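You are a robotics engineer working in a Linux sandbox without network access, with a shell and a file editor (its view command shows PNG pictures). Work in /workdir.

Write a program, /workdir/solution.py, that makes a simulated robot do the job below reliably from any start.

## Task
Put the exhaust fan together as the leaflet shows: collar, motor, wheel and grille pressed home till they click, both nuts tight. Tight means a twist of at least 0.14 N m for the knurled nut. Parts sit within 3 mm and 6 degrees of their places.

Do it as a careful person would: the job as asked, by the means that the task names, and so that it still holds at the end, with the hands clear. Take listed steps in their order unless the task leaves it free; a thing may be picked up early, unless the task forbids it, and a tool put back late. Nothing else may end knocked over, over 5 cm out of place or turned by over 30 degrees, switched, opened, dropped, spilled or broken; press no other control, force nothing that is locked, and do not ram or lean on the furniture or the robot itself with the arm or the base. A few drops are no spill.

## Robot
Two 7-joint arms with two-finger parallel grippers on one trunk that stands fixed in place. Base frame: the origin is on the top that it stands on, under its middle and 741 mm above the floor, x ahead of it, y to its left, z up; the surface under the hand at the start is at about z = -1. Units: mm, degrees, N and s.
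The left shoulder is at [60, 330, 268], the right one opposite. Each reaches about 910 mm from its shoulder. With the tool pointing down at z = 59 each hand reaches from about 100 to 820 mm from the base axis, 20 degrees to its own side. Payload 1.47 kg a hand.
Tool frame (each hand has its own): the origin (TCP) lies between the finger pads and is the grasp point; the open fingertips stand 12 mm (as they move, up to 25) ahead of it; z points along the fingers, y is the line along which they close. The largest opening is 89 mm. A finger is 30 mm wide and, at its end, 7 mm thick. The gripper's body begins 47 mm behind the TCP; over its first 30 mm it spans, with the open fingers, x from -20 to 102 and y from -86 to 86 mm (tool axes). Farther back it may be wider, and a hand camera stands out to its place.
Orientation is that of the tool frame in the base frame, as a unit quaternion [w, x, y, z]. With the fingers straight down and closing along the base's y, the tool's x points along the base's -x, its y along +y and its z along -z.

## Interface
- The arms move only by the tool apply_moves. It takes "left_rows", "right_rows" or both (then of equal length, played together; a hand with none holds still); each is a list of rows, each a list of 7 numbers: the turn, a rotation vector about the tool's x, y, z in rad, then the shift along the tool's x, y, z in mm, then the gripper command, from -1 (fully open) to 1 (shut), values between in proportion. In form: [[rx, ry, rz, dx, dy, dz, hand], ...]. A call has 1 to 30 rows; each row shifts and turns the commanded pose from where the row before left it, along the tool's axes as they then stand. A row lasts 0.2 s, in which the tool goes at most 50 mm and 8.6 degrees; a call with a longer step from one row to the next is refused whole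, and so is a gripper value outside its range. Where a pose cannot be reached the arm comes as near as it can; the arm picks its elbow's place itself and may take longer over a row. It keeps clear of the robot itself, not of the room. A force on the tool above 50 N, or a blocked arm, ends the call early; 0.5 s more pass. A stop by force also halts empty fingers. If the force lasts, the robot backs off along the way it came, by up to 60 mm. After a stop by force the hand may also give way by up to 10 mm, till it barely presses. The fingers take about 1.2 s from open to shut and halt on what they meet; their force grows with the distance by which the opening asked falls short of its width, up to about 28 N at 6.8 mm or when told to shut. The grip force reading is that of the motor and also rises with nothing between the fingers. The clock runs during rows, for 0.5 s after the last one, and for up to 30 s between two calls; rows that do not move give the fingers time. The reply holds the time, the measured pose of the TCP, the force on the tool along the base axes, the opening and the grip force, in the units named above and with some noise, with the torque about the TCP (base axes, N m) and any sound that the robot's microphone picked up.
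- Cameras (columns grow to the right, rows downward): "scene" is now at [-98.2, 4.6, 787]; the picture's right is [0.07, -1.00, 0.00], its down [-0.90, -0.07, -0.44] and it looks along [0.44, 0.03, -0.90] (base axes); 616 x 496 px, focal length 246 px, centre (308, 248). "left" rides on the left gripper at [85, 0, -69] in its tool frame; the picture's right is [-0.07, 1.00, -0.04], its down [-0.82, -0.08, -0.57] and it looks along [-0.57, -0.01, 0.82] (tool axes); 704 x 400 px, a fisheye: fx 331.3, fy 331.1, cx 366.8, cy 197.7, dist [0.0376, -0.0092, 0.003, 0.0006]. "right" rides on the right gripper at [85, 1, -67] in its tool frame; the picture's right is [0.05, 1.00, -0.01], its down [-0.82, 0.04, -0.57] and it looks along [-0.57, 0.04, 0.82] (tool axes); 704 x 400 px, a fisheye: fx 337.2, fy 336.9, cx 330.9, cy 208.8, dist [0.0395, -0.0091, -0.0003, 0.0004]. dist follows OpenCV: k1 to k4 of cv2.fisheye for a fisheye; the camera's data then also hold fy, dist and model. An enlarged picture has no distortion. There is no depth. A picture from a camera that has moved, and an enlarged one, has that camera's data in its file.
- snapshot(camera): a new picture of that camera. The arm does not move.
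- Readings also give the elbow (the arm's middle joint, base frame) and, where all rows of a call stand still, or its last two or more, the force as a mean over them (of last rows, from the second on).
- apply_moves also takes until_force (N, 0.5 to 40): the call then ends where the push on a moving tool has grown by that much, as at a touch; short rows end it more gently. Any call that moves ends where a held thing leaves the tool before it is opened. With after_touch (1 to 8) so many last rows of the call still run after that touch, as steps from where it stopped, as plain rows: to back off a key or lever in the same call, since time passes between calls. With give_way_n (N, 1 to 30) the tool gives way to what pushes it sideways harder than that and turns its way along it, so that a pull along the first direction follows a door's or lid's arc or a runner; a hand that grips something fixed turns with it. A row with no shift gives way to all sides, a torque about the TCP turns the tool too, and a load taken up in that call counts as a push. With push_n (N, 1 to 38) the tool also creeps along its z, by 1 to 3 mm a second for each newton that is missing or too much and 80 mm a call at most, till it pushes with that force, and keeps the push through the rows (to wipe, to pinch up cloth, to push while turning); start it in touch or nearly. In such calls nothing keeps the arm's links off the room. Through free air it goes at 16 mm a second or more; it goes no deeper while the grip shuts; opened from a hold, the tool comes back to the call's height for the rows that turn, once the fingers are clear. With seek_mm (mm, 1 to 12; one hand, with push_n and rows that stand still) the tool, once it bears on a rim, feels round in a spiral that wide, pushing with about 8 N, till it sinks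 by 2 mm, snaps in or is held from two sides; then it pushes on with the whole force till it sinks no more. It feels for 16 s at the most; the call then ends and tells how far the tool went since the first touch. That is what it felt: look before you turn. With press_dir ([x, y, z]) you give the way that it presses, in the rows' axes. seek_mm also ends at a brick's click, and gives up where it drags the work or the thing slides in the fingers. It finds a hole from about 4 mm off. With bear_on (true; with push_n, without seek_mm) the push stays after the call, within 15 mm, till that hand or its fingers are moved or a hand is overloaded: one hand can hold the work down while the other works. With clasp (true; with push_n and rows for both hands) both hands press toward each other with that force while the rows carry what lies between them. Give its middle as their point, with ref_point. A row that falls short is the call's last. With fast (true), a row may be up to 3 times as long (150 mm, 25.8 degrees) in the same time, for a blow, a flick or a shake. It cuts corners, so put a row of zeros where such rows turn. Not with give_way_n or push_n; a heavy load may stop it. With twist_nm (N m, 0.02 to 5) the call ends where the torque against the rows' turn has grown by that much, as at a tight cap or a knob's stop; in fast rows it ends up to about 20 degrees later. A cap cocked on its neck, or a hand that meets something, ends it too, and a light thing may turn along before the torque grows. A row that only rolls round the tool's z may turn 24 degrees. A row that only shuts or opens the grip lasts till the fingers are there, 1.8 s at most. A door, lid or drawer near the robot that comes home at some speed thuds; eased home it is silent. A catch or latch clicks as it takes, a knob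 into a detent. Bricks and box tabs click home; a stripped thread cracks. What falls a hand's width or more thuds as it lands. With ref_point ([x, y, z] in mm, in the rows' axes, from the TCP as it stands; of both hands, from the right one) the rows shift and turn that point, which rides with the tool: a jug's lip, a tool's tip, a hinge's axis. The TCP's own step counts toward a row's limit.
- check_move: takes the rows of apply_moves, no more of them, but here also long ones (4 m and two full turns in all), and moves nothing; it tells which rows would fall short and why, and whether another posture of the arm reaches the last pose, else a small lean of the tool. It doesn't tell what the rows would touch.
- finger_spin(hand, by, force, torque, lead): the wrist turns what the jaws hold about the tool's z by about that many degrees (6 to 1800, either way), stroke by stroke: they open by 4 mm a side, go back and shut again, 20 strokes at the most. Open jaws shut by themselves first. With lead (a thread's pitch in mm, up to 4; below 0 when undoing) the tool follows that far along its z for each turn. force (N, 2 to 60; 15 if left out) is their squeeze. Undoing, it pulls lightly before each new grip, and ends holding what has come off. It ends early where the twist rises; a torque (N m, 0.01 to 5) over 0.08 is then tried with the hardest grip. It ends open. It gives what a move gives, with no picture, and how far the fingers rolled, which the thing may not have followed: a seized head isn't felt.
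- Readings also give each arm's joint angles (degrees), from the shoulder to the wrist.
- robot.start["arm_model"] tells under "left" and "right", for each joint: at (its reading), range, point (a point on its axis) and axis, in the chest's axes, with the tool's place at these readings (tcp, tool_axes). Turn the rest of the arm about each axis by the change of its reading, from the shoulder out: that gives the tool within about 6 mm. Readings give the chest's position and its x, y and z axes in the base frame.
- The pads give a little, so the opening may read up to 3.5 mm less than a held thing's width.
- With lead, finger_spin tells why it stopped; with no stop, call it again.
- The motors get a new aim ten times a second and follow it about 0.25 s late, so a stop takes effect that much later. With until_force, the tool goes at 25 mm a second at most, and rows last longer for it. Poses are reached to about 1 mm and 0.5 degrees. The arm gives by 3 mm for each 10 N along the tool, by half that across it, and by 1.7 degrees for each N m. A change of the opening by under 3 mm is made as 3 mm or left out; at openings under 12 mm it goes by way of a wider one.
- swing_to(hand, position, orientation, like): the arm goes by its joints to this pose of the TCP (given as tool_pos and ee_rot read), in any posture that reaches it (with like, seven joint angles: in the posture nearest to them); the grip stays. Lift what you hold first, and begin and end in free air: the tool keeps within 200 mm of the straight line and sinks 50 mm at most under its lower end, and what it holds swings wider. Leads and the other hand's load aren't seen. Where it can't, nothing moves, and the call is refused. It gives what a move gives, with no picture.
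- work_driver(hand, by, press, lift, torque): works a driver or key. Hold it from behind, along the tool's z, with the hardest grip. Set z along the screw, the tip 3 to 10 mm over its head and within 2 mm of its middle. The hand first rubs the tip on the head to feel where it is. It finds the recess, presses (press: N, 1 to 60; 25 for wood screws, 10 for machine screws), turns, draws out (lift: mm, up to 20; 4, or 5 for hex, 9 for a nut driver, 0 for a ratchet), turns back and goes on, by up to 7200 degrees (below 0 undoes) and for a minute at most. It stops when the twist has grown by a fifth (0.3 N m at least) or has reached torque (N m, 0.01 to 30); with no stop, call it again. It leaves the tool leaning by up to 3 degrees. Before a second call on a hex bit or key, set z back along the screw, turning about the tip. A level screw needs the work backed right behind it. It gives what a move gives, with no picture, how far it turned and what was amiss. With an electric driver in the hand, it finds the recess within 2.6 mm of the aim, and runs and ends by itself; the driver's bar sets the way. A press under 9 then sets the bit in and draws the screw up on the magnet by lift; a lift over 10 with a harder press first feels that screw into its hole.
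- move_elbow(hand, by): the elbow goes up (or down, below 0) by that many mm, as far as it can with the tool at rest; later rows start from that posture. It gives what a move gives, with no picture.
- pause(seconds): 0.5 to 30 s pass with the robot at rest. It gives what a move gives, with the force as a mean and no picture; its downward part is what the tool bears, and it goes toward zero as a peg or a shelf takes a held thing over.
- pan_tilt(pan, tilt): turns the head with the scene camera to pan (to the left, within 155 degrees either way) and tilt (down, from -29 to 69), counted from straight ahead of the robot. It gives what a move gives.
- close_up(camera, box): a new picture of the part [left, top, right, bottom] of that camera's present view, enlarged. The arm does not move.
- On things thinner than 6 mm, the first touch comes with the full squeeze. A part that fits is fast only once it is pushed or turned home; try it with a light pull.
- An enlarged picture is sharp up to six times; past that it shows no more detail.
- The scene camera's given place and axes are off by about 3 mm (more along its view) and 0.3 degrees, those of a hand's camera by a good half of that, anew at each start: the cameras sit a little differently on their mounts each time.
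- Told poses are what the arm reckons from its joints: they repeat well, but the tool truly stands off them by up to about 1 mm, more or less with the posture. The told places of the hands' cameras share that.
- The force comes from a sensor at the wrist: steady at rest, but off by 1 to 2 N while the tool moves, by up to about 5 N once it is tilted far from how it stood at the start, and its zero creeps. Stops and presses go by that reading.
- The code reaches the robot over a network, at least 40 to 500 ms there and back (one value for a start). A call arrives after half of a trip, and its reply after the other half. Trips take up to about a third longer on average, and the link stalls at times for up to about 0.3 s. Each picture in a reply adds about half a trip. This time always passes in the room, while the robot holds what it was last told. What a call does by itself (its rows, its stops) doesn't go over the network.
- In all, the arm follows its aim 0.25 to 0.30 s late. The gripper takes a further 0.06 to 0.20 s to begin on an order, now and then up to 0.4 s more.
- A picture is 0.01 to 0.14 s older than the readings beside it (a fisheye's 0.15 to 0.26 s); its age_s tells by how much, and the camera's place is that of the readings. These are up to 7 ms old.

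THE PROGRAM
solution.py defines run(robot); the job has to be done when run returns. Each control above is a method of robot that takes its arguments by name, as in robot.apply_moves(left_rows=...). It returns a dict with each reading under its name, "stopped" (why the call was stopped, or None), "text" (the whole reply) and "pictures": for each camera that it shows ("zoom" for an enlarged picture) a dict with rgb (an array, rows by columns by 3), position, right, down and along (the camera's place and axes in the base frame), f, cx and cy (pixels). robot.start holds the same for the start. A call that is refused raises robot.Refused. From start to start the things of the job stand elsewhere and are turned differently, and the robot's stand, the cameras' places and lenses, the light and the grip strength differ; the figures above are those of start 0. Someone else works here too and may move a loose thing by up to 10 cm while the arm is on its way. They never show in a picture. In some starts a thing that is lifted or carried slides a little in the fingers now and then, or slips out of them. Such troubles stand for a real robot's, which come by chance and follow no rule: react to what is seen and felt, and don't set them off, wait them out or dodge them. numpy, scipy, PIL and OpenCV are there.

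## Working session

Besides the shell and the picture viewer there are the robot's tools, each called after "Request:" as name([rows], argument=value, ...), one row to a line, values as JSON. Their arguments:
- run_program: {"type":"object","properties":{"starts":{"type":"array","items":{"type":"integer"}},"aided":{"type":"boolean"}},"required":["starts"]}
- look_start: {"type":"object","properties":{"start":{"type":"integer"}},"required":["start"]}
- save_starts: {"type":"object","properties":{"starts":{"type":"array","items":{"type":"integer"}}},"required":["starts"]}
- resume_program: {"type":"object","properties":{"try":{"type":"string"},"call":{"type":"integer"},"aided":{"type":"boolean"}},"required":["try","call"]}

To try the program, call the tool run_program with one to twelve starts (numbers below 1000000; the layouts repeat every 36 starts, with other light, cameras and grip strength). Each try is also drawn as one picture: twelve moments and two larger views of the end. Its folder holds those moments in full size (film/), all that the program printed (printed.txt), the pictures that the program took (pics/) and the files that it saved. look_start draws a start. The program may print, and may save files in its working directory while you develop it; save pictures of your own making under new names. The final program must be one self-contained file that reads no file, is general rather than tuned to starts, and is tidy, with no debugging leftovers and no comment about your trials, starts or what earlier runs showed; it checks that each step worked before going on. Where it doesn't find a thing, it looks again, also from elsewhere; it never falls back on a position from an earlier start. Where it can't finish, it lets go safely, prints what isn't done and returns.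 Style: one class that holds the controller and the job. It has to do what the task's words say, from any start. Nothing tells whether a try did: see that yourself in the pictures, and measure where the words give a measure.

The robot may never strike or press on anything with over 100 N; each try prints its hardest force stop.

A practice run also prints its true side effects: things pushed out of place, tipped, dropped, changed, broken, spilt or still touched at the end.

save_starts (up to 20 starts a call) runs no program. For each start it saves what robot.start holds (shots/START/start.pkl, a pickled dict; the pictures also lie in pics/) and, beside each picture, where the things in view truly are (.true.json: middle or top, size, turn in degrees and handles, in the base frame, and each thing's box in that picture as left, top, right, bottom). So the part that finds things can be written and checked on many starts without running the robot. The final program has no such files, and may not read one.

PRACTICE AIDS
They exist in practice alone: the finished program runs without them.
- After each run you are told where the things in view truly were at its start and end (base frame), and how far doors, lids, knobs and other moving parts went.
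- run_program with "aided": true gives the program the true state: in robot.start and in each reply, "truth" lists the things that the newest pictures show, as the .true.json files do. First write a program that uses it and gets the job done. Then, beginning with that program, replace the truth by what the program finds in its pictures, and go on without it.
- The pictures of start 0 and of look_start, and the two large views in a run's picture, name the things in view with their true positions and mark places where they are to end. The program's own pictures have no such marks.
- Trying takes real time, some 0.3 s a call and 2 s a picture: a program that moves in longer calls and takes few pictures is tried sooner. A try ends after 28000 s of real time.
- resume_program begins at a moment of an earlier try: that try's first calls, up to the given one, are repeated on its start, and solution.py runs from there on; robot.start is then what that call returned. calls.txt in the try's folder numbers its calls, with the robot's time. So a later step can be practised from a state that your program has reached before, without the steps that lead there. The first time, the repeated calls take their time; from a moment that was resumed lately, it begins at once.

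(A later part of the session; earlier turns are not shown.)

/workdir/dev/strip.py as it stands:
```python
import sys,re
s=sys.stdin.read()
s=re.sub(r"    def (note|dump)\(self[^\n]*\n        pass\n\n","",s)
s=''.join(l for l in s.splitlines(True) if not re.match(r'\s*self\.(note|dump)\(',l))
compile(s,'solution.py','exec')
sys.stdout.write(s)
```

Request:
run_program(starts=[121,124,125,126,129,131,132,133])

```text
start 121: the program ran to its end; ended at 1739 s after 1103 calls; force stops 0; side effects: xf flap on the floor; picture: runs/044_start121/film.png
truly, at the start (base frame, mm): fan housing middle [326.0, -26.0, 46.0], turned 94.0 degrees; damper flap middle [165.0, -431.0, 44.0], turned -97.0 degrees; inlet plate middle [456.0, -315.0, 4.0], turned -176.0 degrees; duct collar middle [250.0, -314.0, 26.0], turned 8.0 degrees; fan motor middle [141.0, 155.0, 20.0], turned 132.0 degrees; blower wheel middle [218.0, 324.0, 15.0], turned 7.0 degrees; knurled nut middle [179.0, 17.0, 1.0], turned -40.0 degrees; knurled nut middle [137.0, -4.0, 1.0], turned 111.0 degrees; fan grille middle [458.0, 352.0, 20.0], turned -31.0 degrees; leaflet middle [678.0, -43.0, 125.0], turned -87.0 degrees
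truly, at the end (base frame, mm): fan housing middle [326.0, -26.0, 46.0], turned 94.0 degrees; inlet plate middle [456.0, -315.0, 4.0], turned -176.0 degrees; duct collar middle [317.0, 99.0, 45.0], turned 94.0 degrees; fan motor middle [141.0, 155.0, 20.0], turned 132.0 degrees; blower wheel middle [218.0, 324.0, 15.0], turned 7.0 degrees; knurled nut middle [179.0, 17.0, 1.0], turned -40.0 degrees; knurled nut middle [137.0, -4.0, 1.0], turned 111.0 degrees; fan grille middle [458.0, 352.0, 20.0], turned -31.0 degrees
Trying again, as the flap is no longer where it was.
Trying again, as the flap slipped out of the fingers.
Trying again, as the flap is no longer where it was.
chaos flap
Trying again, as the flap slipped out of the fingers.
Trying again, as the flap was not found.
Trying again, as the flap was not found.
Trying again, as the flap was not found.
Stopped, as the flap could not be fitted. Not done: flap, motor, wheel, plate, nut 1, nut 2, grille.

start 124: the program ran to its end; ended at 1307 s after 469 calls; force stops 0; side effects: none; picture: runs/044_start124/film.png
truly, at the start (base frame, mm): fan housing middle [667.0, 52.0, 48.0], turned -96.0 degrees; damper flap middle [177.0, 158.0, 46.0], turned 126.0 degrees; inlet plate middle [178.0, -74.0, 6.0], turned -82.0 degrees; duct collar middle [316.0, 172.0, 28.0], turned 119.0 degrees; fan motor middle [686.0, -134.0, 22.0], turned 174.0 degrees; blower wheel middle [865.0, 276.0, 17.0], turned 158.0 degrees; knurled nut middle [366.0, 34.0, 3.0], turned -75.0 degrees; knurled nut middle [500.0, 86.0, 3.0], turned -55.0 degrees; fan grille middle [911.0, -136.0, 22.0], turned 175.0 degrees; leaflet middle [535.0, -332.0, 127.0], turned 178.0 degrees; slotted block middle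 [176.0, 159.0, 12.0], turned 126.0 degrees
truly, at the end (base frame, mm): fan housing middle [665.0, 53.0, 48.0], turned -97.0 degrees; damper flap middle [653.0, -60.0, 53.0], turned -97.0 degrees; inlet plate middle [666.0, 57.0, 101.0], turned -97.0 degrees; duct collar middle [651.0, -71.0, 47.0], turned -96.0 degrees; fan motor middle [666.0, 57.0, 26.0], turned 168.0 degrees; blower wheel middle [666.0, 57.0, 55.0], turned 151.0 degrees; knurled nut middle [657.0, -21.0, 100.0], turned -25.0 degrees; knurled nut middle [675.0, 136.0, 100.0], turned 159.0 degrees; fan grille middle [666.0, 57.0, 111.0], turned 173.0 degrees
chaos collar
Trying again, as the collar slipped out of the fingers.
chaos flap
Trying again, as the flap slipped out of the fingers.
chaos nut 1
Trying again, as the nut 1 slipped out of the fingers.
The fan is assembled.

start 125: the program ran to its end; ended at 1101 s after 482 calls; force stops 0; side effects: none; picture: runs/044_start125/film.png
truly, at the start (base frame, mm): fan housing middle [398.0, 94.0, 44.0], turned 48.0 degrees; damper flap middle [187.0, -264.0, 43.0], turned -124.0 degrees; inlet plate middle [414.0, -234.0, 2.0], turned 117.0 degrees; duct collar middle [192.0, -139.0, 25.0], turned 85.0 degrees; fan motor middle [133.0, 165.0, 19.0], turned 60.0 degrees; blower wheel middle [276.0, 355.0, 14.0], turned 17.0 degrees; knurled nut middle [27.0, -86.0, -1.0], turned -179.0 degrees; knurled nut middle [116.0, -9.0, -1.0], turned -27.0 degrees; fan grille middle [454.0, 341.0, 19.0], turned -10.0 degrees; leaflet middle [659.0, 80.0, 123.0], turned -97.0 degrees; slotted block middle [186.0, -265.0, 9.0], turned -124.0 degrees
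truly, at the end (base frame, mm): fan housing middle [399.0, 94.0, 44.0], turned 48.0 degrees; damper flap middle [475.0, 178.0, 50.0], turned -132.0 degrees; inlet plate middle [396.0, 92.0, 97.0], turned -132.0 degrees; duct collar middle [483.0, 187.0, 44.0], turned 48.0 degrees; fan motor middle [396.0, 91.0, 23.0], turned -57.0 degrees; blower wheel middle [396.0, 91.0, 52.0], turned -57.0 degrees; knurled nut middle [343.0, 32.0, 96.0], turned -90.0 degrees; fan grille middle [396.0, 91.0, 108.0], turned -42.0 degrees
chaos grille
Trying again, as the grille slipped out of the fingers.
chaos collar
Trying again, as the collar slipped out of the fingers.
chaos wheel
Trying again, as the wheel slipped out of the fingers.
chaos plate
Trying again, as the plate slipped out of the fingers.
The fan is assembled.

start 126: the program ran to its end; ended at 1945 s after 860 calls; force stops 0; side effects: none; picture: runs/044_start126/film.png
truly, at the start (base frame, mm): fan housing middle [320.0, 0.0, 52.0], turned 96.0 degrees; damper flap middle [220.0, -391.0, 50.0], turned -135.0 degrees; inlet plate middle [515.0, -345.0, 10.0], turned 159.0 degrees; duct collar middle [188.0, -259.0, 32.0], turned 24.0 degrees; fan motor middle [134.0, 208.0, 26.0], turned -155.0 degrees; blower wheel middle [242.0, 213.0, 21.0], turned 177.0 degrees; knurled nut middle [469.0, -93.0, 7.0], turned 94.0 degrees; knurled nut middle [168.0, -68.0, 7.0], turned 26.0 degrees; fan grille middle [447.0, 250.0, 26.0], turned -97.0 degrees; leaflet middle [657.0, -27.0, 131.0], turned -93.0 degrees
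truly, at the end (base frame, mm): fan housing middle [292.0, -53.0, 52.0], turned 94.0 degrees; damper flap middle [284.0, 59.0, 57.0], turned 94.0 degrees; inlet plate middle [292.0, -58.0, 105.0], turned -86.0 degrees; duct collar middle [283.0, 72.0, 51.0], turned 94.0 degrees; fan motor middle [292.0, -58.0, 30.0], turned 129.0 degrees; blower wheel middle [292.0, -58.0, 59.0], turned 166.0 degrees; knurled nut middle [298.0, -137.0, 104.0], turned 90.0 degrees; knurled nut middle [286.0, 21.0, 104.0], turned -70.0 degrees; fan grille middle [292.0, -58.0, 115.0], turned -86.0 degrees
chaos collar
Trying again, as the collar slipped out of the fingers.
Trying again, as the flap is no longer where it was.
Trying again, as the flap is no longer where it was.
chaos flap
Trying again, as the flap slipped out of the fingers.
Trying again, as there is no free way for the left arm.
Trying again, as the flap slipped out of the fingers.
Trying again, as the flap is no longer where it was.
Trying again, as the motor was not between the fingers.
chaos motor
Trying again, as the motor slipped out of the fingers.
chaos plate
Trying again, as the plate slipped out of the fingers.
chaos nut 1
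Trying again, as the nut 1 slipped out of the fingers.
Trying again, as the nut 1 is no longer where it was.
Trying again, as the nut 1 is no longer where it was.
Trying again, as the nut 1 lies another way round.
chaos nut 2
Trying again, as the nut 2 slipped out of the fingers.
chaos grille
Trying again, as the grille slipped out of the fingers.
The fan is assembled.

start 129: the program ran to its end; ended at 789 s after 294 calls; force stops 0; side effects: none; picture: runs/044_start129/film.png
truly, at the start (base frame, mm): fan housing middle [522.0, 142.0, 44.0], turned 104.0 degrees; damper flap middle [137.0, 181.0, 42.0], turned 165.0 degrees; inlet plate middle [265.0, -62.0, 2.0], turned -173.0 degrees; duct collar middle [557.0, -33.0, 24.0], turned 123.0 degrees; fan motor middle [635.0, 262.0, 18.0], turned -65.0 degrees; blower wheel middle [813.0, 266.0, 13.0], turned 57.0 degrees; knurled nut middle [487.0, 288.0, -1.0], turned -67.0 degrees; knurled nut middle [255.0, 172.0, -1.0], turned 61.0 degrees; fan grille middle [799.0, 25.0, 18.0], turned -171.0 degrees; leaflet middle [566.0, -244.0, 123.0], turned -173.0 degrees; slotted block middle [136.0, 181.0, 8.0], turned 165.0 degrees
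truly, at the end (base frame, mm): fan housing middle [509.0, 144.0, 44.0], turned 109.0 degrees; damper flap middle [461.0, 139.0, 4.0], turned -4.0 degrees; inlet plate middle [265.0, -62.0, 2.0], turned -173.0 degrees; duct collar middle [469.0, 263.0, 43.0], turned 108.0 degrees; fan motor middle [635.0, 262.0, 18.0], turned -65.0 degrees; blower wheel middle [813.0, 266.0, 13.0], turned 57.0 degrees; knurled nut middle [479.0, 330.0, -1.0], turned -173.0 degrees; knurled nut middle [255.0, 172.0, -1.0], turned 61.0 degrees; fan grille middle [799.0, 25.0, 18.0], turned -171.0 degrees
chaos collar
Trying again, as the collar slipped out of the fingers.
chaos flap
Trying again, as the flap slipped out of the fingers.
Trying again, as the flap lay where no hand could get at it.
Trying again, as the flap lay where no hand could get at it.
Trying again, as the flap lay where no hand could get at it.
Trying again, as the flap lay where no hand could get at it.
Trying again, as the flap lay where no hand could get at it.
Trying again, as the flap lay where no hand could get at it.
Stopped, as the flap could not be fitted. Not done: flap, motor, wheel, plate, nut 1, nut 2, grille.

start 131: the program ran to its end; ended at 2068 s after 821 calls; force stops 0; side effects: none; picture: runs/044_start131/film.png
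truly, at the start (base frame, mm): fan housing middle [389.0, -84.0, 54.0], turned 32.0 degrees; damper flap middle [230.0, -403.0, 52.0], turned -117.0 degrees; inlet plate middle [483.0, -323.0, 12.0], turned 13.0 degrees; duct collar middle [438.0, -571.0, 34.0], turned -77.0 degrees; fan motor middle [216.0, 187.0, 28.0], turned 25.0 degrees; blower wheel middle [92.0, 125.0, 23.0], turned 166.0 degrees; knurled nut middle [125.0, -187.0, 9.0], turned -156.0 degrees; knurled nut middle [295.0, -297.0, 9.0], turned -28.0 degrees; fan grille middle [383.0, 209.0, 28.0], turned -75.0 degrees; leaflet middle [668.0, -66.0, 133.0], turned -85.0 degrees; slotted block middle [230.0, -404.0, 18.0], turned -117.0 degrees
truly, at the end (base frame, mm): fan housing middle [285.0, -93.0, 54.0], turned 28.0 degrees; damper flap middle [384.0, -39.0, 59.0], turned 28.0 degrees; inlet plate middle [280.0, -95.0, 107.0], turned -152.0 degrees; duct collar middle [395.0, -34.0, 53.0], turned 28.0 degrees; fan motor middle [281.0, -95.0, 32.0], turned -26.0 degrees; blower wheel middle [281.0, -95.0, 61.0], turned 178.0 degrees; knurled nut middle [351.0, -58.0, 106.0], turned -62.0 degrees; knurled nut middle [211.0, -132.0, 106.0], turned 17.0 degrees; fan grille middle [373.0, 56.0, 73.0], turned -117.0 degrees
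chaos collar
Trying again, as the collar slipped out of the fingers.
chaos flap
Trying again, as the flap slipped out of the fingers.
Trying again, as the flap slipped out of the fingers.
Trying again, as the flap lay where no hand could get at it.
chaos nut 1
Trying again, as the nut 1 slipped out of the fingers.
Trying again, as the nut 2 was not between the fingers.
chaos grille
Trying again, as the grille slipped out of the fingers.
Trying again, as the grille lay where no hand could get at it.
Trying again, as the grille is no longer where it was.
Trying again, as the grille lay where no hand could get at it.
Trying again, as the grille lay where no hand could get at it.
Trying again, as the grille is no longer where it was.
Trying again, as the grille lay where no hand could get at it.
Stopped, as the grille could not be fitted. Not done: grille.

start 132: the program ran to its end; ended at 911 s after 380 calls; force stops 0; side effects: none; picture: runs/044_start132/film.png
truly, at the start (base frame, mm): fan housing middle [211.0, -56.0, 46.0], turned -78.0 degrees; damper flap middle [369.0, -441.0, 44.0], turned -111.0 degrees; inlet plate middle [538.0, -408.0, 4.0], turned 9.0 degrees; duct collar middle [69.0, 150.0, 26.0], turned -55.0 degrees; fan motor middle [390.0, -70.0, 20.0], turned -58.0 degrees; blower wheel middle [435.0, -198.0, 15.0], turned 93.0 degrees; knurled nut middle [225.0, -288.0, 1.0], turned 25.0 degrees; knurled nut middle [467.0, -104.0, 1.0], turned -122.0 degrees; fan grille middle [356.0, 289.0, 20.0], turned 81.0 degrees; leaflet middle [688.0, -17.0, 125.0], turned -84.0 degrees; slotted block middle [369.0, -443.0, 10.0], turned -111.0 degrees
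truly, at the end (base frame, mm): fan housing middle [211.0, -55.0, 46.0], turned -77.0 degrees; damper flap middle [237.0, -165.0, 51.0], turned -77.0 degrees; inlet plate middle [210.0, -51.0, 99.0], turned 103.0 degrees; duct collar middle [240.0, -177.0, 45.0], turned -77.0 degrees; fan motor middle [210.0, -51.0, 24.0], turned -150.0 degrees; blower wheel middle [210.0, -51.0, 53.0], turned 151.0 degrees; knurled nut middle [193.0, 26.0, 98.0], turned 88.0 degrees; knurled nut middle [228.0, -128.0, 98.0], turned -163.0 degrees; fan grille middle [210.0, -51.0, 110.0], turned 13.0 degrees
The fan is assembled.

start 133: the program ran to its end; ended at 982 s after 385 calls; force stops 0; side effects: none; picture: runs/044_start133/film.png
truly, at the start (base frame, mm): fan housing middle [281.0, -48.0, 48.0], turned -87.0 degrees; damper flap middle [271.0, -465.0, 47.0], turned -96.0 degrees; inlet plate middle [479.0, -426.0, 6.0], turned -18.0 degrees; duct collar middle [393.0, -235.0, 29.0], turned 51.0 degrees; fan motor middle [94.0, -148.0, 23.0], turned 147.0 degrees; blower wheel middle [197.0, 214.0, 18.0], turned 2.0 degrees; knurled nut middle [477.0, -127.0, 3.0], turned 73.0 degrees; knurled nut middle [147.0, -279.0, 3.0], turned 58.0 degrees; fan grille middle [378.0, 254.0, 23.0], turned -98.0 degrees; leaflet middle [659.0, -53.0, 127.0], turned -87.0 degrees; slotted block middle [271.0, -466.0, 13.0], turned -96.0 degrees
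truly, at the end (base frame, mm): fan housing middle [281.0, -47.0, 48.0], turned -87.0 degrees; damper flap middle [285.0, -159.0, 54.0], turned 92.0 degrees; inlet plate middle [479.0, -426.0, 6.0], turned -18.0 degrees; duct collar middle [286.0, -172.0, 48.0], turned -88.0 degrees; fan motor middle [280.0, -43.0, 27.0], turned 90.0 degrees; blower wheel middle [124.0, 147.0, 18.0], turned -17.0 degrees; knurled nut middle [477.0, -127.0, 3.0], turned 73.0 degrees; knurled nut middle [147.0, -279.0, 3.0], turned 58.0 degrees; fan grille middle [379.0, 254.0, 23.0], turned -98.0 degrees
chaos wheel
Trying again, as the wheel slipped out of the fingers.
Trying again, as the wheel lay where no hand could get at it.
Trying again, as the wheel lay where no hand could get at it.
Trying again, as the wheel lay where no hand could get at it.
Trying again, as the wheel lay where no hand could get at it.
Trying again, as the wheel lay where no hand could get at it.
Trying again, as the wheel lay where no hand could get at it.
Stopped, as the wheel could not be fitted. Not done: wheel, plate, nut 1, nut 2, grille.
```

```bash
cd /workdir && ls && cat build.sh && wc -l src/* && cat src/f_run* && cat lg
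```

```text
__pycache__
build.sh
dev
lg
mont.py
pics
runs
shots
solution.py
src
start0
v
#!/bin/bash
# build.sh            -> final;  build.sh tail.py [state.pkl] -> dev
cd /workdir
if [ -z "$1" ]; then cat src/[a-f]_*.py | python3 dev/strip.py > solution.py; exit; fi
cat src/[a-e]_*.py dev/dev.py > solution.py
if [ -n "$2" ]; then echo "SAVED = '$(base64 -w0 $2)'" >> solution.py; fi
cat $1 >> solution.py
python3 -m py_compile solution.py
   218 src/a_geometry.py
   163 src/b_parts.py
   390 src/c_vision.py
   256 src/d_arm.py
  1035 src/e_job.py
     4 src/f_run.py
  2066 total


def run(robot):
    FanAssembly(robot).run()
#!/bin/bash
# lg run [width]: filtered log
cat runs/$1/log.txt | sed -E "s/stops so far: [0-9]+, the hardest at [0-9]+ N//; s/, 'press_dir[^]]*]//; s/\{'until_force': ([0-9]*)\}/uf\1/; s/  */ /g; s/ $//; s/ T\[[^]]*]//; s/stopped in row [0-9]+ \([a-z]+ hand\): //" | grep -vE "^[0-9]+ [0-9.]+ (swing|apply) .* w[-0-9./]+$" | grep -v "pause .*0.5}$" | grep -v "uf15$\|uf6$" | uniq | cut -c1-${2:-150}
```

```bash
cd /workdir && cat src/e_job*
```

```text
# ---------------------------------------------------------------- the controller and the job

HANDS = ('left', 'right')
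THINGS = ('housing', 'grille', 'plate', 'leaflet', 'wheel', 'collar', 'block', 'flap', 'motor', 'nut 1', 'nut 2')
COVERS = ('plate', 'grille')
ATTEMPTS = 10
EASY_REACH = 430
PROBES = sorted(itertools.product((0, 1.3, -1.3, 2.6, -2.6), repeat=2), key=norm)[:13]
NUT_GRIP = shift(z=4 + fingertip(23)) @ turn('x', 180)
NUT_OPENING = 37
NUT_PITCH = 1.0
NUT_TORQUE = 0.22


def other(hand):
    return HANDS[1 - HANDS.index(hand)]


def cheapest(options):
    return min((option for option in options if np.isfinite(option.cost)), key=lambda option: option.cost, default=None)


def holding(width, hold):
    return width > max(hold.width - 5, 1.2)


def merit(match):
    return match.merit


def spread_out(spots, costs, gap):
    """The spots from the cheapest on, leaving out those within the gap of an earlier one."""
    while np.isfinite(costs).any():
        spot = spots[np.argmin(costs)]
        costs = np.where(norm(spots - spot) < gap, np.inf, costs)
        yield spot


class FanAssembly:
    """Finds the parts and fits them in the leaflet's order. A step that goes wrong raises RuntimeError."""

    def __init__(self, robot):
        self.robot = robot
        self.state = robot.start
        chest = shift(*self.state['chest position'])
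        chest[:3, :3] = np.transpose(self.state['chest axes'])
        self.arms = {hand: make_arm(self.state['arm_model'][hand], chest) for hand in HANDS}
        self.homes = {hand: solve(arm, [shift(*arm.shoulder[:2], 560) @ turn('z', 20 * np.sign(arm.shoulder[1]))
                                        @ shift(340) @ turn('x', 180)])[0][0] for hand, arm in self.arms.items()}
        self.lenses = dict(self.state['pictures'])
        self.mounts = {hand: inverse(self.tool(hand)) @ camera_pose(self.lenses[hand]) for hand in HANDS}
        self.trims = {}
        self.trails = {hand: [] for hand in HANDS}
        self.openings = {hand: FULL_OPENING for hand in HANDS}
        self.table = -5.0
        self.mat = np.zeros((0, 2), np.float32)
        self.pan = None
        self.poses = {}
        self.measured = set()
        self.last_seen = {}
        self.fitted = {}
        self.misses = []
        self.load = None
        self.heard = ''

    def note(self, *what):
        pass

    def dump(self, tag):
        pass

    # ------------------------------------------------------------ readings and moves

    def tool(self, hand):
        pose = shift(*self.state[hand + '_tool_pos'])
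        pose[:3, :3] = Rotation.from_quat(self.state[hand + '_ee_rot'], scalar_first=True).as_matrix()
        return pose

    def angles(self, hand):
        return np.array(self.state[hand + '_joint angles'])

    def width(self, hand):
        return self.state[hand + '_gripper_width']

    def call(self, control, **arguments):
        try:
            reply = getattr(self.robot, control)(**arguments)
        except self.robot.Refused as refusal:
            raise RuntimeError(f'{control} was refused: {refusal}') from refusal
        if 'left_tool_pos' in reply:
            self.state = reply
        self.heard += ''.join(line for line in reply['text'].splitlines() if line.startswith('heard'))
        if self.load:
            name = self.load.name
            self.poses[name] = self.tool(self.load.hand) @ inverse(self.load.tool)
            if not holding(self.width(self.load.hand), self.load) or 'left the tool' in (reply.get('stopped') or ''):
                self.load = None
                self.lose(name, 'slipped out of the fingers')
        return reply

    def forget(self, name):
        self.last_seen[name] = self.poses.pop(name)
        self.measured.discard(name)

    def lose(self, name, how):
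        self.forget(name)
        raise RuntimeError(f'the {name} {how}')

    def play(self, hand, steps, **options):
        """Sends steps of the tool as rows; tells why they were stopped, if they were."""
        jaws = 1 - 2 * float(np.clip(self.openings[hand], 0, FULL_OPENING)) / FULL_OPENING
        rows = [[*np.radians(step[3:]).tolist(), *step[:3].tolist(), jaws] for step in steps]
        for first in range(0, len(rows), 30):
            stopped = self.call('apply_moves', **{hand + '_rows': rows[first:first + 30]}, **options)['stopped']
            if stopped:
                return stopped
        return None

    def move(self, hand, *poses, stride=20.0, **options):
        """Takes the tool along straight lines through the poses; tells how far short of the last it ended."""
        track = [self.tool(hand)]
        for pose in poses:
            start = track[-1]
            far, turned = apart(start, pose)
            count = int(max(far / stride, turned / 6)) + 1
            track += [between(start, pose, (i + 1) / count) for i in range(count)]
        self.play(hand, [to_step(inverse(a) @ b) for a, b in zip(track, track[1:] + track[-1:])], **options)
        return apart(self.tool(hand), poses[-1])[0]

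    def push_down(self, hand, force):
        """Pushes straight down, giving way sideways."""
        self.play(hand, np.zeros((6, 6)), push_n=force, press_dir=(-self.tool(hand)[2, :3]).tolist(), give_way_n=2)

    def grip(self, hand, opening):
        self.openings[hand] = opening
        self.play(hand, np.zeros((1, 6)))
        return self.width(hand)

    def swing(self, hand, angles, pose=None, splits=2):
        """Takes the arm to a posture; where that is refused, in shorter legs and at last by rows."""
        pose = forward(self.arms[hand], angles[None])[0][0] if pose is None else pose
        try:
            stopped = self.call('swing_to', hand=hand, position=pose[:3, 3].tolist(), like=angles.tolist(),
                                orientation=Rotation.from_matrix(pose[:3, :3]).as_quat(scalar_first=True).tolist())['stopped']
        except RuntimeError as trouble:
            if not trouble.__cause__:
                raise
            stopped = not splits and self.move(hand, pose) > 5
            for stop, end in (((self.angles(hand) + angles) / 2, None), (angles, pose)) if splits else ():
                self.swing(hand, stop, end, splits - 1)
        if stopped:
            raise RuntimeError(f'the {hand} arm was stopped on its way')
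        self.trails[hand].append(angles)
        self.arms[hand].turned = angles[0] + angles[2]

    # ------------------------------------------------------------ room to move

    def limbs(self, hand, posture, berth=0):
        return [limb(a[0], b[0], radius + berth) for a, b, radius in skeleton(self.arms[hand], posture[None])]

    def stands(self):
        return MAST + [(ARM_BASE, shift(*arm.shoulder[:2])) for arm in self.arms.values()]

    def shape(self, name):
        return assembly(tuple(self.fitted.items())) if name == 'housing' else shape_of(name)

    def things(self, *left_out):
        return [(self.shape(name).hull, pose) for name, pose in self.poses.items() if name not in left_out]

    def obstacles(self, *left_out):
        found = self.things(*left_out)
        if 'leaflet' in self.poses:
            found.append((LEAFLET_STAND, self.poses['leaflet'] @ turn('x', -60)))
        return found

    def mat_frame(self):
        """The mat's middle, with x along its length, and its half length and half width."""
        middle, size, angle = cv2.minAreaRect(self.mat)
        return shift(*middle) @ turn('z', angle + 90 * (size[1] > size[0])), max(size) / 2, min(size) / 2

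    def inside_mat(self, points):
        """How far the points lie inside the mat's edges."""
        frame, *half = self.mat_frame()
        return (half - np.abs(apply(inverse(frame), points)[..., :2])).min(-1)

    def beyond_mat(self):
        """The room past the mat's ends, where other things may stand."""
        frame, half, _ = self.mat_frame()
        edge = max(half, MAT_LENGTH - half) + 70
        return [([box((edge * s, 2000 * s), 2000, (-100, 480))], frame) for s in SIDES]

    def gauge(self, hand, idle, opening, left_out=None, load=None):
        """A function that gives, for postures, the least gap that arm, hand and load leave to all else."""
        arm = self.arms[hand]
        around = self.obstacles(left_out) + self.limbs(other(hand), idle, berth=15) + [
            (finger_solids(FULL_OPENING) + palm_solids(FULL_OPENING), forward(self.arms[other(hand)], idle[None])[0][0])]
        table, beyond = [([box(3000, 3000, (-500, 0))], shift(z=self.table))], self.beyond_mat()
        points, radii = hand_balls(round(opening))
        if load is not None:
            points, radii = np.r_[points, load], np.r_[radii, np.full(len(load), 0.1)]

        def gaps(postures):
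            balls, links = carried(forward(arm, postures)[0], points), skeleton(arm, postures)
            shoulder, girth = arm_balls(links[:2])
            return np.minimum.reduce([clearance(around + self.stands() + beyond, balls, radii),
                                      clearance(table, balls[:, radii > 0], radii[radii > 0]),
                                      clearance(beyond, *arm_balls(links[9:])),
                                      clearance(around + MAST + table, *arm_balls(links)),
                                      (norm(balls[:, ::9, None] - shoulder[:, None]) - girth - 15).min((1, 2))])
        return gaps

    def rate(self, hand, tools, opening, back, left_out=None):
        """A cost for bringing the tool to each pose from back(pose); infinite where it cannot be done."""
        arm, gaps = self.arms[hand], self.gauge(hand, self.homes[other(hand)], opening, left_out)
        tools = np.array(tools).reshape(-1, 4, 4)
        good = (lean(-tools[:, :3, 2].T) < STEEPEST) & (norm(drawn_back(tools, 247)[:, :3, 3] - arm.shoulder) < 730)
        postures, worst, least = elbow_up(arm, tools), np.zeros(len(tools)), np.full(len(tools), np.inf)
        for share in (0, 1, 0.25, 0.55):
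            if good.any():
                postures[good], good[good] = solve(arm, (tools + share * (back(tools) - tools))[good], postures[good])
            if good.any():
                worst, least[good] = np.maximum(worst, strain(arm, postures)), np.minimum(least[good], gaps(postures[good]))
                good &= least > 1.4
        doubt = sum(np.exp(-(norm(tools[:, :3, 3] - missed[:3, 3]) / 70) ** 2)
                    * (1.5 + 3 * np.exp(-((tools[:, :3, :3] - missed[:3, :3]) ** 2).sum((1, 2))))
                    for by, missed in self.misses if by == hand)
        costs = worst + doubt + 3 * np.maximum(0, 1 - least / 30) ** 2 + (lean(-tools[:, :3, 2].T) / 45) ** 2
        return np.where(good & (doubt < 7), costs, np.inf)

    def ways_out(self, hand, posture, detours):
        """Postures over which the arm may leave this one: with the tool raised, drawn toward home or tucked in."""
        arm, home = self.arms[hand], self.homes[hand]
        tool = forward(arm, posture[None])[0][0]
        aside = [np.zeros(2)] + [(40 if angle % 60 else 130) * turn('z', angle)[:2, 0] for angle in range(0, 360, 30)]
        aside += [spot[:2] - tool[:2, 3] for spot in detours]
        lifted, reached = solve(arm, [shift(*xy, z) @ tool for z in (50, 140) for xy in aside], posture)
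        but_turns = np.array([0, 1, 0, 1, 1, 1, 0])
        pulls = (home - posture) * but_turns, (home - posture) * [1, 1, 1, 1, 1, 1, 0], (TUCKED - posture) * but_turns
        return [*lifted[reached], *(posture + share * pull for share in (0.25, 0.5, 1) for pull in pulls)]

    def safe_ground(self, postures):
        """How far the load keeps from the mat's edges, from the housing's opening and from a great height."""
        middle = apply(inverse(self.load.tool), [shape_of(self.load.name).middle])
        spots = carried(forward(self.arms[self.load.hand], postures)[0], middle)[:, 0]
        off = np.abs(apply(inverse(self.poses['housing']), spots)[:, :2]).max(1) - (50 if 'plate' in self.fitted else 95)
        return np.c_[self.inside_mat(spots) / 3, off, self.table + 300 - spots[:, 2]]

    def route(self, hand, goal):
        """The postures of a short way to the goal that keeps clear of everything, and a load over safe ground if it can."""
        start, load, corners = self.angles(hand), {}, []
        if self.load and self.load.hand == hand:
            load = {'left_out': self.load.name, 'load': apply(inverse(self.load.tool), shape_of(self.load.name).skin)}
            if 'housing' in self.poses:
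                corners = [apply(self.poses['housing'], (160 * a, 160 * b, 0)) for a in SIDES for b in SIDES]
        gaps = self.gauge(hand, self.angles(other(hand)), self.width(hand), **load)
        ends, trail = np.array([start, goal]), [start, *self.trails[hand][:-6:-1]]
        at_ends = gaps(ends)
        at_ends = np.minimum(at_ends, 0.6 * at_ends) - 2

        def free(a, b):
            path = np.linspace(a, b, int(length(a, b) / 20) + 2)
            if detours and (self.safe_ground(path) < np.minimum(self.safe_ground(ends).min(0) - 10, 30)).any():
                return False
            wanted = np.minimum(berth, (at_ends + berth / 300 * length(path[:, None], ends)).min(1))
            return all((gaps(path[some]) > wanted[some]).all() for some in (slice(0, None, 5), slice(None)))

        def joined(heads, tails):
            ways = [(np.array(head + tail[::-1]), len(head)) for head in heads for tail in tails]
            ways.sort(key=lambda entry: length(entry[0][:-1], entry[0][1:]).sum())
            return next((list(way) for way, seam in ways[:400] if free(way[seam - 1], way[seam])), None)

        def sidestep():
            heads, tails = ([[end]] + [[end, step] for step in self.ways_out(hand, end, detours) if free(end, step)] for end in ends)
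            heads += itertools.takewhile(lambda way: free(*way[-2:]), (trail[:count] for count in range(2, len(trail) + 1)))
            return joined(heads, tails)

        for berth, detours in [(25, corners)] * bool(corners) + [(30, []), (14, []), (5, [])]:
            if way := joined([[start]], [[goal]]) or sidestep() or berth < 20 and wander(start, goal, self.homes[hand], free):
                return [stop for a, b in zip(way, way[1:]) for stop in np.linspace(
                    a, b, int(max(abs((b - a)[[0, 2]].sum()) / 70, np.abs(b - a).max() / 120)) + 2)[1:]]
        raise RuntimeError(f'there is no free way for the {hand} arm')

    def park(self, *hands):
        for hand in hands:
            if np.abs(self.angles(hand) - self.homes[hand]).max() > 12 and not (self.load and self.load.hand == hand):
                for stop in self.route(hand, self.homes[hand]):
                    self.swing(hand, stop)

    def travel(self, hand, pose, then, opening=None):
        """Takes the tool to the pose, in a posture from which it can go on to the pose then, and sets its opening."""
        opening = self.openings[hand] if opening is None else opening
        self.park(other(hand))
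        self.misses.append((hand, then))
< truncated lines 296-754 >
...es the housing along the mat with the shut fingers."""
        best = self.pusher(wall)
        self.travel(best.hand, raised(best.tool), then=best.tool, opening=0)
        if self.move(best.hand, best.tool, until_force=6) > 3:
            self.misses.append((best.hand, best.tool))
            raise RuntimeError('the fingers did not get to the housing')
        self.move(best.hand, shift(*-(distance + 16) * wall[:3, 0]) @ best.tool, until_force=20)
        self.move(best.hand, *(shift(*12 * wall[:3, 0] + up * UP) @ self.tool(best.hand) for up in (0, 80)))
        self.forget('housing')
        self.survey('housing')
        self.visit_housing()

    def nudge(self, name):
        """Drags the part with the shut fingertips toward where it has more room and is easier to reach."""
        part, pose = shape_of(name), self.poses[name]
        skin, steps = apply(pose, part.skin), np.array([40 * turn('z', angle)[:3, 0] for angle in range(0, 360, 30)])
        goals = apply(pose, part.middle) + steps
        room = clearance(self.obstacles(name) + self.stands(), skin + steps[:, None])
        stretch = np.min([np.abs(norm((goals - arm.shoulder)[:, :2]) - EASY_REACH) for arm in self.arms.values()], 0)
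        step = steps[np.argmax(np.minimum(room, self.inside_mat(goals)) - 0.5 * stretch)]
        tops = itertools.islice(spread_out(skin, -skin[:, 2].round(), 0.5 * part.radius), 12)
        best = self.best_hand(np.concatenate([shift(*top + 6 * UP) @ TOUCHES[::3] for top in tops]), 0)
        self.travel(best.hand, raised(best.tool), then=best.tool, opening=0)
        self.move(best.hand, raised(best.tool, 6), raised(best.tool, -20), stride=3, until_force=3)
        down = raised(self.tool(best.hand), -2)
        self.move(best.hand, down, shift(*step) @ down, until_force=15)
        self.move(best.hand, raised(self.tool(best.hand), 90), stride=12)

    def make_room(self, name, choose):
        """Moves a loose part, the housing or else the part itself, so that choose() finds a way to go on with it."""
        housing, places = self.poses['housing'], np.array([self.poses[name], self.seating(name).pose])[:, :3, 3]
        for thing in [thing for thing in SEATS if thing in self.poses and thing not in (name, 'flap')]:
            if norm(places - self.poses[thing][:3, 3]).min() < 220 and self.would_help(thing, shift(z=-1000), choose):
                for way in self.ways_to_take(thing, self.poses[thing])[:1]:
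                    self.pick(way)
                    return self.set_aside()
        within, guided = inverse(housing) @ self.poses[name], self.seating(name).guided
        outside = np.abs(apply(within, shape_of(name).middle)[:2]).max() > 95
        for distance, side in itertools.product((45, 90), range(0, 360, 90)) if guided or outside else ():
            wall = housing @ turn('z', side)
            shoved = shift(*-distance * wall[:3, 0]) @ housing
            if (self.inside_mat(shoved[:3, 3]) > 140 and self.comes_free('housing', housing, shoved, *[name] * guided)
                    and self.would_help('housing', housing, functools.partial(self.pusher, wall))
                    and self.would_help('housing', shoved, choose)):
                self.shove_housing(wall, distance)
                if guided:
                    self.poses[name] = self.poses['housing'] @ within
                return None
        del self.misses[:1]
        if name in self.last_seen and not guided:
            self.nudge(name)
        return self.lose(name, 'lay where no hand could get at it')

    def fetch(self, name):
        """Gets the part into a hand that can fit it."""
        for _ in range(5):
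            if way := self.plan(name):
                self.note('PLAN', name, way.hand, way.width, way.kind, round(way.cost, 1), way.targets is not None)
                self.pick(way)
                if way.targets is None:
                    return
                if not self.put_down(way.targets):
                    self.set_aside()
            else:
                self.make_room(name, lambda: self.plan(name))
            if name not in self.poses:
                break
        raise RuntimeError(f'the {name} is not in hand')

    def insert(self, name):
        """Lowers the held part into its guide and lets go of it; where it meets the rim, it tries a little aside."""
        hand, place = self.load.hand, SEATS[name]
        self.load.tries += 1
        chosen = self.best_seat(self.load)
        if not np.isfinite(chosen.cost):
            raise RuntimeError(f'the {name} cannot be fitted as it is held')

        def over(height, x=0.0, y=0.0):
            return self.poses['housing'] @ shift(x, y, height) @ chosen.pose @ self.load.tool

        def left():
            return self.tool(hand)[2, 3] - over(0)[2, 3]

        out = 4 * (name == 'collar')
        self.travel(hand, over(place.clear, out), then=over(chosen.height))
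        self.measure_load()
        if name in COVERS:
            found = fit(self.shape('housing'), self.poses['housing'], [self.look('scene', 'housing', margin=5)],
                        flat(5, 1), self.things('housing'))
            self.note('search', 'housing', found)
            if found.seen > 0.2 and found.score < 0.3:
                self.lose('housing', 'is no longer where it was')
        else:
            self.measure_housing(hand)
        if self.move(hand, over(place.clear, out), over(place.entry + 14, out), until_force=6) > 4:
            self.misses.append((hand, over(0)))
            raise RuntimeError(f'the {name} did not get down to its place')
        for aside in PROBES:
            self.measure_load()
            self.move(hand, over(place.entry + 9, *aside), stride=8)
            self.move(hand, *(over(place.entry + gap, *aside) for gap in (5, 3, 1.5, 0, -1.5, -3)),
                      over(chosen.height - 3, *aside), stride=3.5, until_force=3.5)
            before = np.inf
            while min(chosen.height + 2, place.entry - 6) < left() < before - 1.5:
                before = left()
                self.push_down(hand, 8)
            self.note('left', to_step(inverse(self.poses['housing'] @ chosen.pose) @ self.poses[name]))
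            if left() < max(place.entry - 6, 0.5 * (place.entry + place.loose)):
                self.let_go(self.load.width + 7)
                return self.inspect(name, hand)
            self.move(hand, raised(self.tool(hand), 10), stride=8)
        raise RuntimeError(f'the {name} did not go into its guide')

    def inspect(self, name, hand=None):
        """Looks how the part sits in the housing."""
        if name in COVERS:
            hand = self.visit_housing()
        else:
            hand = hand or self.visit((*self.poses[name][:2, 3], 80))
            self.measure_housing(hand)
        seating = self.seating(name)
        self.measure(name, self.look(hand, name, margin=35),
                     (raised(seating.pose, seating.height / 2), (0.4, 0.4, 2 + seating.height / 3, 0.5, 0.5, 0.5)),
                     (self.poses[name], (4, 4, 4, 4, 4, 3)))

    def seating(self, name, pose=None):
        """How the part stands to the nearest of its places: how high above it, and whether it is in its guide."""
        within = inverse(self.poses['housing']) @ (self.poses[name] if pose is None else pose)
        nearest = min(self.open_places(name), key=lambda place: sum(apart(place, within)))
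        off = inverse(nearest) @ within
        turned = apart(nearest, within)[1] if shape_of(name).repeat else lean(off[:3, 2])
        highest = max(SEATS[name].entry - 1.5, SEATS[name].loose + 5)
        return SimpleNamespace(place=tuple(nearest[:3, 3]), pose=self.poses['housing'] @ nearest, height=max(off[2, 3], 0),
                               near=norm(off[:2, 3]) < 20 and turned < 20,
                               guided=bool(norm(off[:2, 3]) < 4 and turned < 7 and -4 < off[2, 3] < highest))

    def best_hand(self, tools, opening, left_out=None):
        """The hand and the one of the tool poses that it reaches most easily from above, upright if it can."""
        tools, options = np.array(tools), []
        for hand in HANDS:
            costs = (self.rate(hand, tools, opening, raised, left_out) + lean(-tools[:, :3, 2].T) / 10
                     + [np.dot(apart(self.tool(hand), tool), (0.003, 0.005)) for tool in tools])
            options.append(SimpleNamespace(hand=hand, tool=tools[np.argmin(costs)], cost=costs.min()))
        if not cheapest(options):
            raise RuntimeError('no hand reaches the place')
        return cheapest(options)

    def hand_for(self, name, tools, opening, left_out=None):
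        """The best hand and tool for work on a part in its guide; the tools are given in the housing's frame."""
        def choose():
            return self.best_hand(self.poses['housing'] @ np.array(tools), opening, left_out)

        with contextlib.suppress(RuntimeError):
            return choose()
        self.make_room(name, choose)
        return choose()

    def press(self, name):
        """Presses the part home with the shut fingertips; tells how high above its place they felt it."""
        place, seating = SEATS[name], self.seating(name)
        top = raised(shift(*np.add(seating.place, place.top)), seating.height + 6)
        best = self.hand_for(name, top @ TOUCHES, 0)
        hand, home = best.hand, inverse(self.poses['housing']) @ raised(best.tool, -seating.height - 6)

        def over(height):
            return raised(self.poses['housing'] @ home, height)

        self.travel(hand, raised(best.tool), then=over(0), opening=0)
        if name != 'grille':
            self.measure_housing(hand)
        if (self.move(hand, over(seating.height + 40), over(seating.height + 10), until_force=6) > 3
                or self.move(hand, over(-4), stride=2.5, until_force=5) > seating.height + 11):
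            self.misses.append((hand, best.tool))
            raise RuntimeError(f'the fingers did not get to the {name}')
        for force in (8, 13, 18, 24, 30, 34, 38):
            self.push_down(hand, force)
            if 'snap' in self.heard or not place.clicks:
                break
        felt = self.tool(hand)[2, 3] - over(0)[2, 3]
        self.move(hand, over(felt + 80), stride=12)
        self.poses[name] = raised(self.seating(name).pose, felt)
        self.inspect(name, hand)
        return felt

    def tighten(self, name):
        """Screws down the nut that sits on its stud."""
        seating = self.seating(name)
        height = min(seating.height, SEATS[name].loose)
        best = self.hand_for(name, raised(shift(*seating.place), height) @ likenesses(shape_of(name), 30) @ NUT_GRIP,
                             NUT_OPENING, name)
        hand, home = best.hand, inverse(self.poses['housing']) @ raised(best.tool, -height)
        self.travel(hand, raised(best.tool), then=best.tool, opening=NUT_OPENING)
        self.measure_housing(hand)
        home, stopped = self.poses['housing'] @ home, None
        if self.move(hand, raised(home, 45), raised(home, height), until_force=6) > 3:
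            self.misses.append((hand, home))
            raise RuntimeError(f'the fingers did not get to the {name}')
        for _ in range(8):
            if stopped := self.call('finger_spin', hand=hand, by=720, lead=NUT_PITCH, torque=NUT_TORQUE)['stopped']:
                break
            height = max(height - 2 * NUT_PITCH, 0)
            self.move(hand, shift(*raised(home, height)[:3, 3] - self.tool(hand)[:3, 3]) @ self.tool(hand), until_force=6)
        self.grip(hand, NUT_OPENING)
        self.move(hand, raised(self.tool(hand), 80), stride=12)
        self.inspect(name, hand)
        if 'torque asked for' not in (stopped or ''):
            raise RuntimeError(f'the {name} did not come tight')

    def fasten(self, name):
        """Brings the part from its guide to its place, and checks that it is there."""
        if not self.seating(name).guided:
            raise RuntimeError(f'the {name} is not in its guide')
        if name.startswith('nut'):
            self.tighten(name)
        height = self.seating(name).height
        if SEATS[name].clicks or height > 1.5:
            height = self.press(name)
        self.note('REL', name, round(height, 1), to_step(inverse(self.seating(name).pose) @ self.poses[name]))
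        if not self.seating(name).guided or height > 2.5:
            raise RuntimeError(f'the {name} is not down in its place')
        if SEATS[name].clicks and 'snap' not in self.heard:
            raise RuntimeError(f'the {name} has not clicked')
        self.fitted[name] = self.seating(name).place
        del self.poses[name]

    def back_off(self):
        for hand in HANDS:
            if self.tool(hand)[2, 3] < 200:
                self.move(hand, raised(self.tool(hand), 70), until_force=15)

    def withdraw(self):
        """Puts down whatever is still held and takes both hands away."""
        with contextlib.suppress(RuntimeError):
            self.back_off()
            if self.load:
                self.set_aside()
        with contextlib.suppress(RuntimeError):
            if self.load:
                tool = self.tool(self.load.hand)
                self.move(self.load.hand, raised(tool, self.table - tool[2, 3]), until_force=3)
                self.let_go(self.load.opening)
        for hand in HANDS:
            with contextlib.suppress(RuntimeError):
                self.park(hand)

    # ------------------------------------------------------------ the job

    def install(self, name):
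        self.heard, self.misses = '', []
        for attempt in range(ATTEMPTS):
            try:
                if attempt:
                    self.back_off()
                if self.load and (self.load.tries != 1 or name in COVERS or 'housing' not in self.measured):
                    self.set_aside()
                    self.measured.discard('housing')
                self.dump(f'{name}_{attempt}')
                self.survey('housing', name)
                if not self.load:
                    if 'housing' not in self.measured:
                        self.visit_housing()
                    if self.seating(name).near:
                        self.inspect(name)
                    if not self.seating(name).guided:
                        self.fetch(name)
                if self.load:
                    self.insert(name)
                return self.fasten(name)
            except RuntimeError as trouble:
                print(f'Trying again, as {trouble}.')
                self.note('TROUBLE', trouble)
        raise RuntimeError(f'the {name} could not be fitted')

    def run(self):
        try:
            self.get_ready()
            for name in SEATS:
                self.install(name)
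            print('The fan is assembled.')
        except RuntimeError as trouble:
            print(f'Stopped, as {trouble}. Not done: {", ".join(name for name in SEATS if name not in self.fitted)}.')
        self.withdraw()
```

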